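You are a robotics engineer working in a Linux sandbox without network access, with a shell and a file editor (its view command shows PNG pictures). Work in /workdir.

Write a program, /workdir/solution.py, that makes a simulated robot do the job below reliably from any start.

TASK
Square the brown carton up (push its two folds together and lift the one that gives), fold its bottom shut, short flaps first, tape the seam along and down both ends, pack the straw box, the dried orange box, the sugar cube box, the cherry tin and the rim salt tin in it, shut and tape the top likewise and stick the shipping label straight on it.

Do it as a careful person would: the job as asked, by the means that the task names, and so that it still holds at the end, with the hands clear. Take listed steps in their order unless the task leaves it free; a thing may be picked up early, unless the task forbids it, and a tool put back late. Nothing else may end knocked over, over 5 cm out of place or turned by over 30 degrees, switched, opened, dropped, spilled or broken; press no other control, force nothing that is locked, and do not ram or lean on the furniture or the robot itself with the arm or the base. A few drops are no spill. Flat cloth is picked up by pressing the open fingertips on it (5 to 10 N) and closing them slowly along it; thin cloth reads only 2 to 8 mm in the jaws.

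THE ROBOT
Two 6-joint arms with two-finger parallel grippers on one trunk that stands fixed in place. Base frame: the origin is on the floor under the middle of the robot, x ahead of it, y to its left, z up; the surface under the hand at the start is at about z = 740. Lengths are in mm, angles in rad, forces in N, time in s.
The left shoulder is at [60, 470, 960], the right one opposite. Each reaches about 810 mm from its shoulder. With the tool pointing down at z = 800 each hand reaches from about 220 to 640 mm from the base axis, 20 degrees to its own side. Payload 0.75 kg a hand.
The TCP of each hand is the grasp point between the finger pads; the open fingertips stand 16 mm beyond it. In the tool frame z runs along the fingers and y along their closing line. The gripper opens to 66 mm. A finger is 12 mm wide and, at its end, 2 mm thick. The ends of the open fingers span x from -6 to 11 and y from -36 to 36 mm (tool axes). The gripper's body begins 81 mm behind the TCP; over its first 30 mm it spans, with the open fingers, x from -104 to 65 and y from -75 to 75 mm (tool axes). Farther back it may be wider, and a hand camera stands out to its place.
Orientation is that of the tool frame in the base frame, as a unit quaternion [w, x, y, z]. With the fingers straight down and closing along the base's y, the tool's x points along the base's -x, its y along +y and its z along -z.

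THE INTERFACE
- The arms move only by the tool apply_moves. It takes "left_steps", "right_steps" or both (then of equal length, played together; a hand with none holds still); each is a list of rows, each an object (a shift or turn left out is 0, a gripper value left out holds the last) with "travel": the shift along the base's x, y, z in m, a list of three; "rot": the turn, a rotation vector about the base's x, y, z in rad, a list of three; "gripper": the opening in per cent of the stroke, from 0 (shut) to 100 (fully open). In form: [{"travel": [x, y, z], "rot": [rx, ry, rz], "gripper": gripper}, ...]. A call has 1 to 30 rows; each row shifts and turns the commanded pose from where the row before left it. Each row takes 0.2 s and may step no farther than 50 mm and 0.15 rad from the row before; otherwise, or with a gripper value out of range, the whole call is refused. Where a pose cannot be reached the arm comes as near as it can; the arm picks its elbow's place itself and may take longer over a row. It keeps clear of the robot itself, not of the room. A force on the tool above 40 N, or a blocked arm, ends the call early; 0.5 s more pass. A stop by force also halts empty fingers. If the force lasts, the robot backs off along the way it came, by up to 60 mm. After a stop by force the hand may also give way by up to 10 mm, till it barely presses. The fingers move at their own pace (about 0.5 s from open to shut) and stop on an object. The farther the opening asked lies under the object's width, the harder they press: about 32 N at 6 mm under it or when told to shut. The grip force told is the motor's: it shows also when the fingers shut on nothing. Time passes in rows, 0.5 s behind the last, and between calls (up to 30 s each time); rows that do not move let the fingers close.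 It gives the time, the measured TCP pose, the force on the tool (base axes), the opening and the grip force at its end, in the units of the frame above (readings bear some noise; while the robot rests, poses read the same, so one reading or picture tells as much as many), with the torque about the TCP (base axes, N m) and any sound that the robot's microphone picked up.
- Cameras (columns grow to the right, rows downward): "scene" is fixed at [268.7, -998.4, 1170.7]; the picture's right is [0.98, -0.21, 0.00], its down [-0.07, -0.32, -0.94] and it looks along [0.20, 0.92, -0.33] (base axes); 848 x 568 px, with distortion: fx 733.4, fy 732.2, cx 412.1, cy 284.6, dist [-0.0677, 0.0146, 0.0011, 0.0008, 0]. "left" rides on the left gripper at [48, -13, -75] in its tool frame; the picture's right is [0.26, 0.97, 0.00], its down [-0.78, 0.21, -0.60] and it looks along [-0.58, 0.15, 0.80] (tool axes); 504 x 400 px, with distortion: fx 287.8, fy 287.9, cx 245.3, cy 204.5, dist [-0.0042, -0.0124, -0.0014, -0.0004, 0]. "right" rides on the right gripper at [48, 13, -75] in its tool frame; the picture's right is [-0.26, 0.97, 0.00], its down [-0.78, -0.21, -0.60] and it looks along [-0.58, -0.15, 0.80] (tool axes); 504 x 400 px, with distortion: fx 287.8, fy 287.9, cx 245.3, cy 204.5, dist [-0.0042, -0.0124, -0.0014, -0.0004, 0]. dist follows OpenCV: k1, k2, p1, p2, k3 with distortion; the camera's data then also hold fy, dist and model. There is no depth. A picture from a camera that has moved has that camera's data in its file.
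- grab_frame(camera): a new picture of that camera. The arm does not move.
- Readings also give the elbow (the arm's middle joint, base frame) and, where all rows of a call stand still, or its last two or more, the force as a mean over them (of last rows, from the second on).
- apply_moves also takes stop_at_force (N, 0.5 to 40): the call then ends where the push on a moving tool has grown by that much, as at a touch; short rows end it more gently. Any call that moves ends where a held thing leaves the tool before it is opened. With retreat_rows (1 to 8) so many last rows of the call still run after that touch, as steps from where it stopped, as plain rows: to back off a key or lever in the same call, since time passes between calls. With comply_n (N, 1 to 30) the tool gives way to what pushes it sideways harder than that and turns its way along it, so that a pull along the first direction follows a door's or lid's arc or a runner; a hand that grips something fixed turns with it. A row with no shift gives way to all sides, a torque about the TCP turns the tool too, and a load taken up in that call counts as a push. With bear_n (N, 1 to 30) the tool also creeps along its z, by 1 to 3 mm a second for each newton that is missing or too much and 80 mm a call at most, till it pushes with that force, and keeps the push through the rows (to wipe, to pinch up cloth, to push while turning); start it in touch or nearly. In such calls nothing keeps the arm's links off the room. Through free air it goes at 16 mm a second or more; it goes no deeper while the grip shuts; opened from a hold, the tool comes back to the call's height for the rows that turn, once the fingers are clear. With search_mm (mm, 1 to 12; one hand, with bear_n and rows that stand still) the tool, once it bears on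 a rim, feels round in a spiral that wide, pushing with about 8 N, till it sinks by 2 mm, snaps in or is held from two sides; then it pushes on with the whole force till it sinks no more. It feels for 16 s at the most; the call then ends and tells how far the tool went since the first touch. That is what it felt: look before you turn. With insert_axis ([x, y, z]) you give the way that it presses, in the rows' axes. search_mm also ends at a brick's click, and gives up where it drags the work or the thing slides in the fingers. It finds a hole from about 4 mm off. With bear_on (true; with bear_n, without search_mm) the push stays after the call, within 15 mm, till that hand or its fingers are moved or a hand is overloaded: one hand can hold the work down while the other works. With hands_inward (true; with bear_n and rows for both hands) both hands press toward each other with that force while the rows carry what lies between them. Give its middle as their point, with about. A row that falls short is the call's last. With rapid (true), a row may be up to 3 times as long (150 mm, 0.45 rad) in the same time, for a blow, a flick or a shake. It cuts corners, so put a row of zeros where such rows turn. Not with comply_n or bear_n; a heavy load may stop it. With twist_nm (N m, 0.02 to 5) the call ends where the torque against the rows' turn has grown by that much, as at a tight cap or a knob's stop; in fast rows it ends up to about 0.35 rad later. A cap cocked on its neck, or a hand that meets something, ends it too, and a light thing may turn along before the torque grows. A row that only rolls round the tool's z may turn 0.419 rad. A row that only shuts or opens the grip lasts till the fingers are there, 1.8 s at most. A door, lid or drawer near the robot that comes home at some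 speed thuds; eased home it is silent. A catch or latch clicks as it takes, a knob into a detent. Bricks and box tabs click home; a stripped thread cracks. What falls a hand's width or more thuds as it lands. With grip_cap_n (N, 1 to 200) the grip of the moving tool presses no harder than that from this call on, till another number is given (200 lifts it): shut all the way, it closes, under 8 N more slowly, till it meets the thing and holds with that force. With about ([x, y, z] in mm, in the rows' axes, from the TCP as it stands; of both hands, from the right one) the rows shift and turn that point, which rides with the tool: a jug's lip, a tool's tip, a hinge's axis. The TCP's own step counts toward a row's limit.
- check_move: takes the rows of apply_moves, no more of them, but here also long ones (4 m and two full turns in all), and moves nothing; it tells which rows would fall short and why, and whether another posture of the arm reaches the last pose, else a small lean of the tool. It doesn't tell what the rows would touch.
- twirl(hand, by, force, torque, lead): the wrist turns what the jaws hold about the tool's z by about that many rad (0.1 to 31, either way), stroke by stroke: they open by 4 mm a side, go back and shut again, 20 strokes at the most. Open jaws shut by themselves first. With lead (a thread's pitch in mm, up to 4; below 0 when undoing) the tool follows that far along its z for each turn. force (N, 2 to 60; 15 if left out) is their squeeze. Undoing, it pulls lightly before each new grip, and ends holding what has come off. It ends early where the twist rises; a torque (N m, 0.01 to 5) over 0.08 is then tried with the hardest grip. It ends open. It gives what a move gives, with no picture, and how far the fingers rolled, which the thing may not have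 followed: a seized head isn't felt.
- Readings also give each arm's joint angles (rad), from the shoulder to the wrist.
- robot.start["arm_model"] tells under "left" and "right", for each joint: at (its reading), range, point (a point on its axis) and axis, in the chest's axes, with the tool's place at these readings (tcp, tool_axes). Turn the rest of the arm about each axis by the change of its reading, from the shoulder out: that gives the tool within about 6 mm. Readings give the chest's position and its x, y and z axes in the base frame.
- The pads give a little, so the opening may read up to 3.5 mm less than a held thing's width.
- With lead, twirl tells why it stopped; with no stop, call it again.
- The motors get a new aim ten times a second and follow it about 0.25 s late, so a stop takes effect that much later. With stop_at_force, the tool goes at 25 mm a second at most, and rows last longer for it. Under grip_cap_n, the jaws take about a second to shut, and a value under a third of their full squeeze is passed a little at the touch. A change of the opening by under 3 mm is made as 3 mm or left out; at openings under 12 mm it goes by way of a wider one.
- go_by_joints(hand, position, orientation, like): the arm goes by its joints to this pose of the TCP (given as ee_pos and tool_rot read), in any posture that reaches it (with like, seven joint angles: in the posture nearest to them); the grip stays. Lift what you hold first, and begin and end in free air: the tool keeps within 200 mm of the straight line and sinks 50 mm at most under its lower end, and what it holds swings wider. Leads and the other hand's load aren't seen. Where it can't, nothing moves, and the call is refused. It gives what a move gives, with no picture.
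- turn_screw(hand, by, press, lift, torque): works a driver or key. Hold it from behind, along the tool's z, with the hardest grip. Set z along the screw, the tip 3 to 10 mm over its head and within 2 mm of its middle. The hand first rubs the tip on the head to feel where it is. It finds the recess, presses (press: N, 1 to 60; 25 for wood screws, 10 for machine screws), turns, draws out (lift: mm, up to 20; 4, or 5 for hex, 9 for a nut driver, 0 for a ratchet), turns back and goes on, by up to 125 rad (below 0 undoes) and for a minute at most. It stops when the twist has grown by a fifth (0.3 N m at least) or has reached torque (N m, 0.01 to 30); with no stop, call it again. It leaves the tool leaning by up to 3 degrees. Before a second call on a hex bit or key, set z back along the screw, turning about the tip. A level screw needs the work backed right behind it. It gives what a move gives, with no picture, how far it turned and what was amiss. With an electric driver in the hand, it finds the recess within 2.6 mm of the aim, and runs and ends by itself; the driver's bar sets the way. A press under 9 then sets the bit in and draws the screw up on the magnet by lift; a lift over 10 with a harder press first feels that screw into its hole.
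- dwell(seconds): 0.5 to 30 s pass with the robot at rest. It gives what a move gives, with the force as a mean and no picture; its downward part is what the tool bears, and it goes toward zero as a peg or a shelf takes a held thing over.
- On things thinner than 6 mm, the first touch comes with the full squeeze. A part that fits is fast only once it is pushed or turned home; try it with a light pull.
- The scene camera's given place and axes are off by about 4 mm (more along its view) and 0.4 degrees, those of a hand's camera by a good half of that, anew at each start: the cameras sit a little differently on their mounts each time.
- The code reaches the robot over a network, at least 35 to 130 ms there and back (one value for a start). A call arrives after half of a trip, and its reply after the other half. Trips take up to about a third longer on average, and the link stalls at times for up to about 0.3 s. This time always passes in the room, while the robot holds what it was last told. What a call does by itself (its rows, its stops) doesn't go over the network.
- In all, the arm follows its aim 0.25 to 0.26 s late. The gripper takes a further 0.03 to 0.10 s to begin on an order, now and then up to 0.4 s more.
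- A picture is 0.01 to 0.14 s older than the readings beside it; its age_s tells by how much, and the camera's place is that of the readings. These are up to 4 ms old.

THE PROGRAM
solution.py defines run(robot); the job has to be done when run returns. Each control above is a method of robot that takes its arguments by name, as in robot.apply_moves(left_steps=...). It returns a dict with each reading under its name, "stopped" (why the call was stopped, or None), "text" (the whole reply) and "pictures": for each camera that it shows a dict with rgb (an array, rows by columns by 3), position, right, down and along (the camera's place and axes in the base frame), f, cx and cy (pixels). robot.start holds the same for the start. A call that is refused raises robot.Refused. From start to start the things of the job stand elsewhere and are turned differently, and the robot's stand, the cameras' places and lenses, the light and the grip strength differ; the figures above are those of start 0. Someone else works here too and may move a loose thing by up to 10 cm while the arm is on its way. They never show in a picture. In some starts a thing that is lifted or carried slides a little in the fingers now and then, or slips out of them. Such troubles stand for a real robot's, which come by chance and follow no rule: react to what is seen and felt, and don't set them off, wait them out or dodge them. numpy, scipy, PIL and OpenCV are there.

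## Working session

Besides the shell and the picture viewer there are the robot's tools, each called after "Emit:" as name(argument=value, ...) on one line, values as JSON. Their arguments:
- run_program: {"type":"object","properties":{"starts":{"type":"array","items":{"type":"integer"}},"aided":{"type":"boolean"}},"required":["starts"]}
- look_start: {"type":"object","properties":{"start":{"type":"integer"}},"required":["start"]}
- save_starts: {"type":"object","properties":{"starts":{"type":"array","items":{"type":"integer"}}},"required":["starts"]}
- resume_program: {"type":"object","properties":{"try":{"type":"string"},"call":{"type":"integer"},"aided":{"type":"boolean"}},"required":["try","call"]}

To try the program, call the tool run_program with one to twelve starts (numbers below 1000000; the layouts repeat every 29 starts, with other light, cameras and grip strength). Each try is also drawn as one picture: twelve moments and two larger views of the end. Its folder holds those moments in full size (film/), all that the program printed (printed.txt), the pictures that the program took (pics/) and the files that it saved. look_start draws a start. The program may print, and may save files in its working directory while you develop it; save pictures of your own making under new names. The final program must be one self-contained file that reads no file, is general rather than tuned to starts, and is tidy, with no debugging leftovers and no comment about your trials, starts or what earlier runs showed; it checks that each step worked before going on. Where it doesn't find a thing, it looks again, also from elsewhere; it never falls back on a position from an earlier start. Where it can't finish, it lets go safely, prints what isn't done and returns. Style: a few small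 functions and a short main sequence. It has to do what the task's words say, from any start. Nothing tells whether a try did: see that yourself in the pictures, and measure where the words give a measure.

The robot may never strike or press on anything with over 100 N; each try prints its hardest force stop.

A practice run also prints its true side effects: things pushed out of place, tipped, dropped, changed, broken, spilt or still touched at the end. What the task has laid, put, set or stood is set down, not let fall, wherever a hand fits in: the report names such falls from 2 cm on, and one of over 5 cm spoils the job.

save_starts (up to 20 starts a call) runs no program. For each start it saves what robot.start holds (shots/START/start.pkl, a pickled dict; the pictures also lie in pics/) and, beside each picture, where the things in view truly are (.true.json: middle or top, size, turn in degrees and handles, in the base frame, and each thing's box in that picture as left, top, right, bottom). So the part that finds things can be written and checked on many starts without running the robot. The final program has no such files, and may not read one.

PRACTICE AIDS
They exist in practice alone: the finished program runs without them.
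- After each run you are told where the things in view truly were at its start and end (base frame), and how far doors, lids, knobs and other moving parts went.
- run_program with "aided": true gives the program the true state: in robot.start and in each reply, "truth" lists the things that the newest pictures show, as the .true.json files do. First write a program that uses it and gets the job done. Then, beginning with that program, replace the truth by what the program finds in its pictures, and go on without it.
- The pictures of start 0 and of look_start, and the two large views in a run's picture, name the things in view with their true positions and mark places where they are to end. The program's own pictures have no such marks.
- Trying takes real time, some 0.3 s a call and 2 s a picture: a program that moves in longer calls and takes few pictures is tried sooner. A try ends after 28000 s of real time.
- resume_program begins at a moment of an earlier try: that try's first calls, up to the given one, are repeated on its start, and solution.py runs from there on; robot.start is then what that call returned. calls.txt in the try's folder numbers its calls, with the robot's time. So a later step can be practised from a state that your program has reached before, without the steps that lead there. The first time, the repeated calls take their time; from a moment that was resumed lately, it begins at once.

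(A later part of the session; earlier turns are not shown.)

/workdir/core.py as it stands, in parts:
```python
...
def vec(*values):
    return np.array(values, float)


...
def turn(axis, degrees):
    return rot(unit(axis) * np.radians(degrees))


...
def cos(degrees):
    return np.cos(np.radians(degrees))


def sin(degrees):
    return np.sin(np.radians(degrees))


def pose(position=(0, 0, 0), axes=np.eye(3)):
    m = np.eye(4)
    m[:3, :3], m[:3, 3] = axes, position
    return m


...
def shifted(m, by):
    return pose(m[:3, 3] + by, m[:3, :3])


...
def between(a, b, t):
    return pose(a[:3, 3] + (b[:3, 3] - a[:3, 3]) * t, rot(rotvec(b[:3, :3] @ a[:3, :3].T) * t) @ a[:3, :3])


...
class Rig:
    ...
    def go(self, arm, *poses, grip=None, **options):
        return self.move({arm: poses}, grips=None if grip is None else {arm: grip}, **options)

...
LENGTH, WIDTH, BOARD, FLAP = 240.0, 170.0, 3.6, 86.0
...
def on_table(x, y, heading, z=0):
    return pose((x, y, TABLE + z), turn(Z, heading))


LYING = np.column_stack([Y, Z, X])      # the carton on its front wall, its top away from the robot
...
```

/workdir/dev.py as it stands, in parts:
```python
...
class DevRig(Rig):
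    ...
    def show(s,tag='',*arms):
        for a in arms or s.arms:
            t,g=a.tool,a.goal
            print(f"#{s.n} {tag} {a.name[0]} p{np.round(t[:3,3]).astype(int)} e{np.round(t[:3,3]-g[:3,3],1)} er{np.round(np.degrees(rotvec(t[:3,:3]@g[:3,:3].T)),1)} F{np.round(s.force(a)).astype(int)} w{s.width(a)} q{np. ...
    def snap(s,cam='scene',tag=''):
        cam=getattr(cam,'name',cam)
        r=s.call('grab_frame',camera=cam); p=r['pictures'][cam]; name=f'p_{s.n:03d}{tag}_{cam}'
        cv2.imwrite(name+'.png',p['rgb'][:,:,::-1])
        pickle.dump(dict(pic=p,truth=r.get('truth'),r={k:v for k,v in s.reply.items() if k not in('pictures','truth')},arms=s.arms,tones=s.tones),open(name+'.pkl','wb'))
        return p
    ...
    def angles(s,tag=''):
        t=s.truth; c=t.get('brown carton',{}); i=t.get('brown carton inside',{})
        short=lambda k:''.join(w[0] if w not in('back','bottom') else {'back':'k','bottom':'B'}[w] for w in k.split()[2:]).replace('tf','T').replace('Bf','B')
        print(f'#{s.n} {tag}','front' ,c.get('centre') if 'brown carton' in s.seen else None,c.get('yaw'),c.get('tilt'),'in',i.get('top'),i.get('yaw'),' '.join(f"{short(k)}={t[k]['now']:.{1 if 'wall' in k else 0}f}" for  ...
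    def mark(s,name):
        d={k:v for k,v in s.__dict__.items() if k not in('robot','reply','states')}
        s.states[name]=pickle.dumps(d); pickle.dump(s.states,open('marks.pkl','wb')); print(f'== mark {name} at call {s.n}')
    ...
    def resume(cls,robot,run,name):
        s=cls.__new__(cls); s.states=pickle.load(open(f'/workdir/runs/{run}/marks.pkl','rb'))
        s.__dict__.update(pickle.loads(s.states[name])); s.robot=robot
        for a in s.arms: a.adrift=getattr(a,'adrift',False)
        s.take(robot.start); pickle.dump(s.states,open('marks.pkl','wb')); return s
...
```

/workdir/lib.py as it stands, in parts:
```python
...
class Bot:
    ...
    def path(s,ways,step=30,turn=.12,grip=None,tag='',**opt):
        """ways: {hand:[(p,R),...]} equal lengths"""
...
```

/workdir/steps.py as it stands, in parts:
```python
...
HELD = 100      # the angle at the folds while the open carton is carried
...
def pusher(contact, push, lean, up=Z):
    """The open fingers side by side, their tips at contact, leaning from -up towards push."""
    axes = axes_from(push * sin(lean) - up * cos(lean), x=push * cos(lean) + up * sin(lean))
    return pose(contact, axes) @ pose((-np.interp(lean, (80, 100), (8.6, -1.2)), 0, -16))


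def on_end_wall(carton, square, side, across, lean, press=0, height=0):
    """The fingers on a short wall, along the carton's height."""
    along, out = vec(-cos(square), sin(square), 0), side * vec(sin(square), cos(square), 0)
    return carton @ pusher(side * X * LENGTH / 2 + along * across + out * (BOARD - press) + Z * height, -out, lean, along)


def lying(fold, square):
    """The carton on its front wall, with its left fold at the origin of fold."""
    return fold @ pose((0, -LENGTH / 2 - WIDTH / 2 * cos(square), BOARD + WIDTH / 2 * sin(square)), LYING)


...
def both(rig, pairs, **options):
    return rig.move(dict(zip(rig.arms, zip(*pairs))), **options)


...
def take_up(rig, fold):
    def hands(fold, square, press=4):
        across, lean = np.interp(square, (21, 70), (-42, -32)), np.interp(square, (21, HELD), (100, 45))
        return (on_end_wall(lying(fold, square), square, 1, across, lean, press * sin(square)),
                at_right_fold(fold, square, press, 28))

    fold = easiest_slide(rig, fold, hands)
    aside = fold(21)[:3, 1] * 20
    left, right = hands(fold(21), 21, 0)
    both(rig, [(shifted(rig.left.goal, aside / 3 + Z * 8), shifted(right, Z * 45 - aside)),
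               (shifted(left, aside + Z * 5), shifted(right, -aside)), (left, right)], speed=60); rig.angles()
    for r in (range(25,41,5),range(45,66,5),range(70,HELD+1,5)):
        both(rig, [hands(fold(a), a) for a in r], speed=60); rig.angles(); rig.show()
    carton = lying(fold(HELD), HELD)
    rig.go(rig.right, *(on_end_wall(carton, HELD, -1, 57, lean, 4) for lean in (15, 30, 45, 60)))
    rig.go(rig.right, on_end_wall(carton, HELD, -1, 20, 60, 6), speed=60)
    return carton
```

Emit:
resume_program(try="012_start0", call=44, aided=true)

```text
start 0: the program ran to its end; ended at 144 s after 26 calls; force stops 0; side effects: none; picture: runs/038_start0/film.png
truly, at the start (base frame, mm): brown carton middle [475.0, 35.0, 742.0], turned -90.0 degrees; straw box middle [310.0, 156.0, 753.0], turned -89.0 degrees; brown carton inside top [430.0, 35.0, 828.0], turned -90.0 degrees; dried orange box middle [402.0, 339.0, 757.0], turned -90.0 degrees; sugar cube box middle [507.0, 465.0, 755.0], turned -127.0 degrees; cherry tin middle [587.0, 300.0, 760.0], turned 159.0 degrees; rim salt tin middle [646.0, 207.0, 754.0], turned -94.0 degrees; shipping label middle [565.0, -505.0, 815.0], turned -90.0 degrees; brown carton left bottom flap middle [385.0, 70.0, 749.0], turned to 0.0 degrees (shut 90.0, open 0.0); brown carton left wall middle [475.0, 70.0, 749.0], turned to 2.0 degrees (shut 90.0, open 0.0); brown carton front bottom flap middle [381.0, 35.0, 742.0], turned to 0.0 degrees (shut 90.0, open 0.0); brown carton back bottom flap middle [381.0, -135.0, 752.0], turned to 0.0 degrees (shut 90.0, open 0.0); brown carton right bottom flap middle [385.0, -170.0, 745.0], turned to -0.0 degrees (shut 90.0, open 0.0); brown carton left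 top flap middle [565.0, 70.0, 749.0], turned to 0.0 degrees (shut 90.0, open 0.0); brown carton back wall middle [475.0, -135.0, 752.0], turned to 178.0 degrees (shut 90.0, open 0.0); brown carton front top flap middle [569.0, 35.0, 742.0], turned to 0.0 degrees (shut 90.0, open 0.0)
truly, at the end (base frame, mm): straw box middle [310.0, 156.0, 753.0], turned -89.0 degrees; brown carton inside top [425.0, -98.0, 833.0], turned -91.0 degrees; dried orange box middle [402.0, 339.0, 757.0], turned -90.0 degrees; sugar cube box middle [507.0, 465.0, 755.0], turned -127.0 degrees; cherry tin middle [587.0, 300.0, 760.0], turned 159.0 degrees; rim salt tin middle [646.0, 207.0, 754.0], turned -94.0 degrees; shipping label middle [565.0, -505.0, 815.0], turned -90.0 degrees; brown carton back wall middle [468.0, -252.0, 830.0], turned to 154.5 degrees (shut 90.0, open 0.0); brown carton back top flap middle [562.0, -254.0, 833.0], turned to -0.4 degrees (shut 90.0, open 0.0); brown carton back bottom flap middle [374.0, -251.0, 826.0], turned to 0.0 degrees (shut 90.0, open 0.0); brown carton right wall middle [469.0, -298.0, 791.0], turned to 25.5 degrees (shut 90.0, open 0.0); brown carton right top flap middle [558.0, -299.0, 795.0], turned to 0.8 degrees (shut 90.0, open 0.0); brown carton right bottom flap middle [379.0, -296.0, 787.0], turned to -0.0 degrees (shut 90.0, open 0.0); red tape gun middle [515.0, -368.0, 769.0], turned 5.0 degrees; brown carton left top flap middle [562.0, -57.0, 791.0], turned to -0.0 degrees (shut 90.0, open 0.0); brown carton left bottom flap middle [382.0, -54.0, 785.0], turned to -0.7 degrees (shut 90.0, open 0.0)
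truly, parts that move: brown carton left bottom flap turns from 90 (shut) to 0 (open) degrees: 0 at the start, -0.7 to 0 on the way, -0.7 at the end; brown carton left wall turns from 90 (shut) to 0 (open) degrees: 2 at the start, 2 to 105.6 on the way, 25.5 at the end; brown carton front bottom flap turns from 90 (shut) to 0 (open) degrees: 0 at the start, 0 to 0.1 on the way, 0.1 at the end; brown carton back bottom flap turns from 90 (shut) to 0 (open) degrees: 0 at the start, 0 to 0 on the way, 0 at the end; brown carton right bottom flap turns from 90 (shut) to 0 (open) degrees: -0 at the start, -0 to -0 on the way, -0 at the end; brown carton left top flap turns from 90 (shut) to 0 (open) degrees: 0 at the start, 0 to 0 on the way, -0 at the end; brown carton back wall turns from 90 (shut) to 0 (open) degrees: 178 at the start, 74.4 to 178 on the way, 154.5 at the end; brown carton front top flap turns from 90 (shut) to 0 (open) degrees: 0 at the start, 0 to 0.4 on the way, 0.4 at the end
#51 open front None -90.0 0 in [428.0, -106.0, 834.0] -91.0 lw=103.9 rw=103.9
#52 rest front None -90.0 0 in [426.0, 21.0, 828.0] -90.0 lw=33.6 rw=33.6
== mark rest at call 52
#53  front None -90.0 0 in [429.0, 22.0, 828.0] -90.0 lw=33.1 rw=33.1
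#54  front None -90.0 0 in [430.0, 19.0, 828.0] -91.0 lw=45.1 rw=45.1
#54  l p[483 123 790] e[3.4 0.1 5.9] er[-0.4 -0.8  0.3] F[ 4 -2  0] w65.9 q[0.5 0.8 1.5 0.9 0.8 1.4]
#54  r p[ 479 -240  843] e[ 0.5 -1.7  1.9] er[-0.4 -0.4 -0. ] F[-2 -2 -6] w65.9 q[0.5 0.6 1.5 0.  1.1 2.1]
#55  front None -90.0 0 in [432.0, -29.0, 828.0] -91.0 lw=64.8 rw=64.8
#55  l p[484  88 800] e[4.5 2.8 3.8] er[-0.1 -0.6  0.5] F[-8  9  5] w65.9 q[0.5 0.8 1.5 1.1 0.8 1.3]
#55  r p[ 481 -239  887] e[ 2.2 -4.2  1.6] er[-0.5 -0.6 -0.1] F[-1 -4 -5] w65.9 q[0.5 0.5 1.4 0.  1.2 2.1]
#56  front None -90.0 0 in [431.0, -127.0, 829.0] -90.0 lw=100.9 rw=100.9
#56  l p[481  25 799] e[1.8 2.  0.6] er[-0.  -0.1  0.1] F[-9  9  3] w65.9 q[0.6 0.9 1.3 1.3 0.8 1.2]
#56  r p[ 480 -232  904] e[ 1.6 -3.6  4.9] er[-0.3 -0.6 -0. ] F[-8 -5  1] w65.9 q[0.5 0.5 1.4 0.  1.3 2.1]
#58 sq front None -90.0 0 in [431.0, -133.0, 828.0] -90.0 lw=105.6 rw=105.6
#58  l p[481  24 798] e[ 1.6  0.9 -0.1] er[-0.2 -0.2 -0. ] F[-6  7  2] w65.9 q[0.6 0.9 1.3 1.3 0.8 1.2]
#58  r p[ 481 -246  851] e[ 2.3 -4.7  0.6] er[-0.1 -0.4 -0.2] F[ 3 -3  4] w65.9 q[0.1 0.5 1.8 1.2 1.  1. ]
== mark square at call 59
#60 lift front [475.0, -141.0, 742.0] -90.0 0 in [431.0, -141.0, 828.0] -90.0 lw=104.9 rw=104.9
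#60  l p[481  24 830] e[ 1.8  3.1 -4.9] er[0.7 0.1 0.1] F[10 -4 -8] w65.9 q[0.6 0.9 1.4 1.5 0.9 1. ]
#60  r p[ 478 -246  888] e[-0.1 -3.8 -0.8] er[-0.1  0.3 -0.1] F[ 4 -1 -4] w65.9 q[0.1 0.5 1.8 1.2 1.1 1. ]
#61 up front [473.0, -79.0, 742.0] -90.0 0 in [428.0, -78.0, 828.0] -90.0 lw=56.3 rw=56.3
#63 turned front None -90.0 0 in [425.0, -73.0, 828.0] -92.0 lw=45.2 rw=45.2
#65 down front [464.0, -57.0, 754.0] -90.0 5 in [415.0, -52.0, 838.0] -90.0 lw=10.0 rT=1 rw=10.0
#65  l p[441  74 879] e[-1.2 -1.3  4.5] er[-0.2 -0.1 -0. ] F[-5  3  5] w65.9 q[0.5 0.8 1.9 2.2 1.3 2. ]
#65  r p[ 497 -184  880] e[ 0.3 -2.   6. ] er[ 0.6 -0.8  0. ] F[-10  -1   6] w65.9 q[0.2 0.9 1.5 1.6 1.6 2.3]
== mark stood at call 66
#67 free front None -90.0 5 in [422.0, -87.0, 846.0] -91.0 lw=2.0 rw=2.0
#70  front None -90.0 5 in [425.0, -98.0, 833.0] -91.0 lw=25.5 rw=25.5
== mark free at call 70
```

```bash
cd /workdir
python - <<'E'
s=open('steps.py').read()
a=s.index('def on_end_wall'); b=s.index('def lying')
s=s[:a]+'''def on_end_wall(carton, square, side, across, lean, press=0, roll=0, height=0):
    """The fingers on a short wall: in line with the carton's height, or across it with a roll of 90."""
    along, out = vec(-cos(square), sin(square), 0), side * vec(sin(square), cos(square), 0)
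    contact = side * X * LENGTH / 2 + along * across + out * (BOARD - press) + Z * height
    return carton @ pusher(contact, -out, lean, along * cos(roll) - Z * sin(roll))


'''+s[b:]
a=s.index('    rig.go(rig.right, *(on_end_wall(carton, HELD')
s=s[:a]+'''    rig.go(rig.right, *(on_end_wall(carton, HELD, -1, 57, lean, 4) for lean in (15, 30, 45, 60)))
    rig.go(rig.left, *(on_end_wall(carton, HELD, 1, across, lean, 5, roll)
                       for across, lean, roll in ((12, 50, 0), (25, 62, 30), (36, 74, 60), (42, 85, 90))), speed=90)
    rig.angles('roll')
    carton = lying(fold(HELD), 90)
    both(rig, [(on_end_wall(carton, 90, 1, 42, 85, 16, 90), on_end_wall(carton, 90, -1, 42, 60, 16))], speed=60)
    return carton
'''
open('steps.py','w').write(s)
E
cat > solution.py <<'E'
import sys; sys.path.insert(0,'/workdir')
from dev import *
from steps import *
def run(robot):
    g=DevRig.resume(robot,'038_start0','rest'); L,R=g.arms
    F=on_table(*g.mem['place']); fold=g.mem['fold']
    C0=take_up(g,fold); g.angles('sq'); g.show(); g.snap()
    g.mem['C0']=C0; g.mark('square')
    hands=lambda C,ll,lr,press=16:(on_end_wall(C,90,1,42,ll,press,90),on_end_wall(C,90,-1,42,lr,press))
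    C1=F@pose((0,0,200),LYING)
    both(g,[hands(shifted(C0,Z*40),85,65)],speed=50); g.angles('lift'); g.show()
    both(g,[hands(between(shifted(C0,Z*40),C1,t),85,65+25*t) for t in (.25,.5,.75,1)],speed=80); g.angles('up'); g.snap()
    C2=F@pose((0,0,200),turn(Y,90)@LYING)
    both(g,[hands(between(C1,C2,t),85-25*t,90) for t in np.linspace(0,1,10)[1:]],speed=100); g.angles('turned'); g.snap()
    C3=shifted(C2,-Z*66)
    both(g,[hands(C3,60,90)],speed=50); g.angles('down'); g.show(); g.snap(); g.mem['C3']=C3; g.mark('stood')
    both(g,[hands(C3,60,90,-45)],speed=40); g.angles('free'); g.snap()
    both(g,[hands(shifted(C3,Z*150),60,90,-60)]); g.snap(); g.angles(); g.mark('free')
E
```

```text
(no output)
```

Emit:
resume_program(try="038_start0", call=52, aided=true)

```text
start 0: the program ran to its end; ended at 152 s after 20 calls; force stops 0; side effects: kit carton left bottom is still touched; picture: runs/039_start0/film.png
truly, at the start (base frame, mm): brown carton middle [475.0, 35.0, 742.0], turned -90.0 degrees; straw box middle [310.0, 156.0, 753.0], turned -89.0 degrees; brown carton inside top [430.0, 35.0, 828.0], turned -90.0 degrees; dried orange box middle [402.0, 339.0, 757.0], turned -90.0 degrees; sugar cube box middle [507.0, 465.0, 755.0], turned -127.0 degrees; cherry tin middle [587.0, 300.0, 760.0], turned 159.0 degrees; rim salt tin middle [646.0, 207.0, 754.0], turned -94.0 degrees; shipping label middle [565.0, -505.0, 815.0], turned -90.0 degrees; brown carton left bottom flap middle [385.0, 70.0, 749.0], turned to 0.0 degrees (shut 90.0, open 0.0); brown carton left wall middle [475.0, 70.0, 749.0], turned to 2.0 degrees (shut 90.0, open 0.0); brown carton front bottom flap middle [381.0, 35.0, 742.0], turned to 0.0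 degrees (shut 90.0, open 0.0); brown carton back bottom flap middle [381.0, -135.0, 752.0], turned to 0.0 degrees (shut 90.0, open 0.0); brown carton right bottom flap middle [385.0, -170.0, 745.0], turned to -0.0 degrees (shut 90.0, open 0.0); brown carton left top flap middle [565.0, 70.0, 749.0], turned to 0.0 degrees (shut 90.0, open 0.0); brown carton back wall middle [475.0, -135.0, 752.0], turned to 178.0 degrees (shut 90.0, open 0.0); brown carton front top flap middle [569.0, 35.0, 742.0], turned to 0.0 degrees (shut 90.0, open 0.0)
truly, at the end (base frame, mm): brown carton middle [349.0, -33.0, 755.0], turned -50.0 degrees; straw box middle [310.0, 156.0, 753.0], turned -89.0 degrees; brown carton inside top [321.0, -69.0, 841.0], turned -50.0 degrees; dried orange box middle [402.0, 339.0, 757.0], turned -90.0 degrees; sugar cube box middle [507.0, 465.0, 755.0], turned -127.0 degrees; cherry tin middle [587.0, 300.0, 760.0], turned 159.0 degrees; rim salt tin middle [646.0, 207.0, 754.0], turned -94.0 degrees; shipping label middle [565.0, -505.0, 815.0], turned -90.0 degrees; brown carton back wall middle [454.0, -158.0, 809.0], turned to 156.8 degrees (shut 90.0, open 0.0); brown carton back bottom flap middle [382.0, -218.0, 808.0], turned to 0.0 degrees (shut 90.0, open 0.0); brown carton back top flap middle [526.0, -97.0, 810.0], turned to 0.0 degrees (shut 90.0, open 0.0); brown carton right wall middle [479.0, -187.0, 767.0], turned to 23.2 degrees (shut 90.0, open 0.0); brown carton left top flap middle [393.0, 54.0, 798.0], turned to 0.0 degrees (shut 90.0, open 0.0); brown carton right bottom flap middle [410.0, -245.0, 767.0], turned to 0.7 degrees (shut 90.0, open 0.0); red tape gun middle [514.0, -363.0, 769.0], turned 5.0 degrees; brown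 carton right top flap middle [548.0, -129.0, 768.0], turned to 0.1 degrees (shut 90.0, open 0.0)
truly, parts that move: brown carton left bottom flap turns from 90 (shut) to 0 (open) degrees: 0 at the start, 0 to 0 on the way, 0 at the end; brown carton left wall turns from 90 (shut) to 0 (open) degrees: 2 at the start, 2 to 103.9 on the way, 23.2 at the end; brown carton front bottom flap turns from 90 (shut) to 0 (open) degrees: 0 at the start, 0 to 0.1 on the way, 0.1 at the end; brown carton back bottom flap turns from 90 (shut) to 0 (open) degrees: 0 at the start, 0 to 0 on the way, 0 at the end; brown carton right bottom flap turns from 90 (shut) to 0 (open) degrees: -0 at the start, -0 to 1 on the way, 0.7 at the end; brown carton left top flap turns from 90 (shut) to 0 (open) degrees: 0 at the start, 0 to 0 on the way, 0 at the end; brown carton back wall turns from 90 (shut) to 0 (open) degrees: 178 at the start, 76.1 to 178 on the way, 156.8 at the end; brown carton front top flap turns from 90 (shut) to 0 (open) degrees: 0 at the start, 0 to 0.9 on the way, 0.9 at the end
#53  front None -90.0 0 in [429.0, 22.0, 828.0] -91.0 lw=33.1 rw=33.1
#54  front None -90.0 0 in [430.0, 18.0, 828.0] -91.0 lw=46.0 rw=46.0
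#54  l p[482 124 789] e[2.8 0.4 5. ] er[-0.3 -0.4  0.3] F[ 1  0 -1] w65.9 q[0.5 0.8 1.5 0.9 0.8 1.4]
#54  r p[ 479 -240  843] e[ 0.5 -1.7  1.9] er[-0.4 -0.4 -0. ] F[ 0 -2 -6] w65.9 q[0.5 0.6 1.5 0.  1.1 2.1]
#55  front None -90.0 0 in [429.0, -34.0, 829.0] -91.0 lw=67.2 rw=67.2
#55  l p[482  87 798] e[2.4 1.4 2.2] er[-0.3 -0.4  0.3] F[-8  7  4] w65.9 q[0.5 0.8 1.5 1.1 0.8 1.3]
#55  r p[ 479 -238  886] e[ 0.7 -2.5  0.2] er[-0.3 -0.1  0. ] F[ 0 -2 -6] w65.9 q[0.5 0.5 1.4 0.  1.2 2.1]
#56  front None -90.0 0 in [429.0, -127.0, 829.0] -90.0 lw=101.4 rw=101.4
#56  l p[480  24 798] e[0.4 1.8 0.4] er[-0.  -0.1 -0. ] F[-8  8  4] w65.9 q[0.6 0.9 1.3 1.3 0.8 1.2]
#56  r p[ 481 -232  903] e[ 2.6 -3.9  4. ] er[-0.2 -0.6 -0. ] F[-11  -8  -1] w65.9 q[0.5 0.5 1.4 0.  1.3 2.1]
#59 roll front None -90.0 0 in [443.0, -127.0, 831.0] -91.0 lw=101.0 rw=101.0
#60 sq front None -90.0 0 in [456.0, -122.0, 829.0] -92.0 lw=89.9 rw=89.9
#60  l p[502  17 867] e[17.7 17.4 -4. ] er[0.2 0.4 2.3] F[ 0 16 -7] w65.9 q[ 0.5  1.   1.4  2.1  1.1 -0.9]
#60  r p[ 483 -266  869] e[  4.6 -15.9  -2.2] er[-0.6 -0.  -1.5] F[  2 -12   3] w65.9 q[0.1 0.6 1.8 1.3 1.2 0.9]
== mark square at call 61
#62 lift front [498.0, -123.0, 779.0] -92.0 1 in [455.0, -122.0, 866.0] -92.0 lw=89.8 rB=1 rw=89.8
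#62  l p[500  17 904] e[16.1 16.9 -6.4] er[0.6 0.8 2.2] F[11  9 -8] w65.9 q[ 0.5  0.9  1.4  2.1  1.1 -0.8]
#62  r p[ 482 -266  907] e[  3.2 -15.9  -3. ] er[-0.7  0.5 -1.6] F[  1 -12  -6] w65.9 q[0.  0.5 1.8 1.3 1.2 0.9]
#63 up front [499.0, -51.0, 855.0] -92.0 1 in [455.0, -49.0, 942.0] -92.0 lw=88.9 rB=1 rw=88.9
#65 turned front [349.0, -33.0, 755.0] -50.0 6 in [319.0, -70.0, 840.0] -50.0 rw=39.1
#67 down front [349.0, -33.0, 755.0] -50.0 6 in [320.0, -69.0, 841.0] -50.0 rw=24.2
#67  l p[521  74 877] e[-0.4  0.3  2.1] er[-0.1  0.1 -0. ] F[2 0 4] w65.9 q[0.4 0.8 1.3 1.3 1.  1.3]
#67  r p[ 518 -178  877] e[ 1.1 -2.   2.5] er[ 0.  -0.6  0. ] F[-9 -2  5] w65.9 q[0.2 0.9 1.5 1.8 1.5 2.2]
== mark stood at call 68
#69 free front [349.0, -33.0, 755.0] -50.0 6 in [321.0, -69.0, 841.0] -50.0 rw=23.2
#72  front [349.0, -33.0, 755.0] -50.0 6 in [321.0, -69.0, 841.0] -50.0 rw=23.2
== mark free at call 72
```

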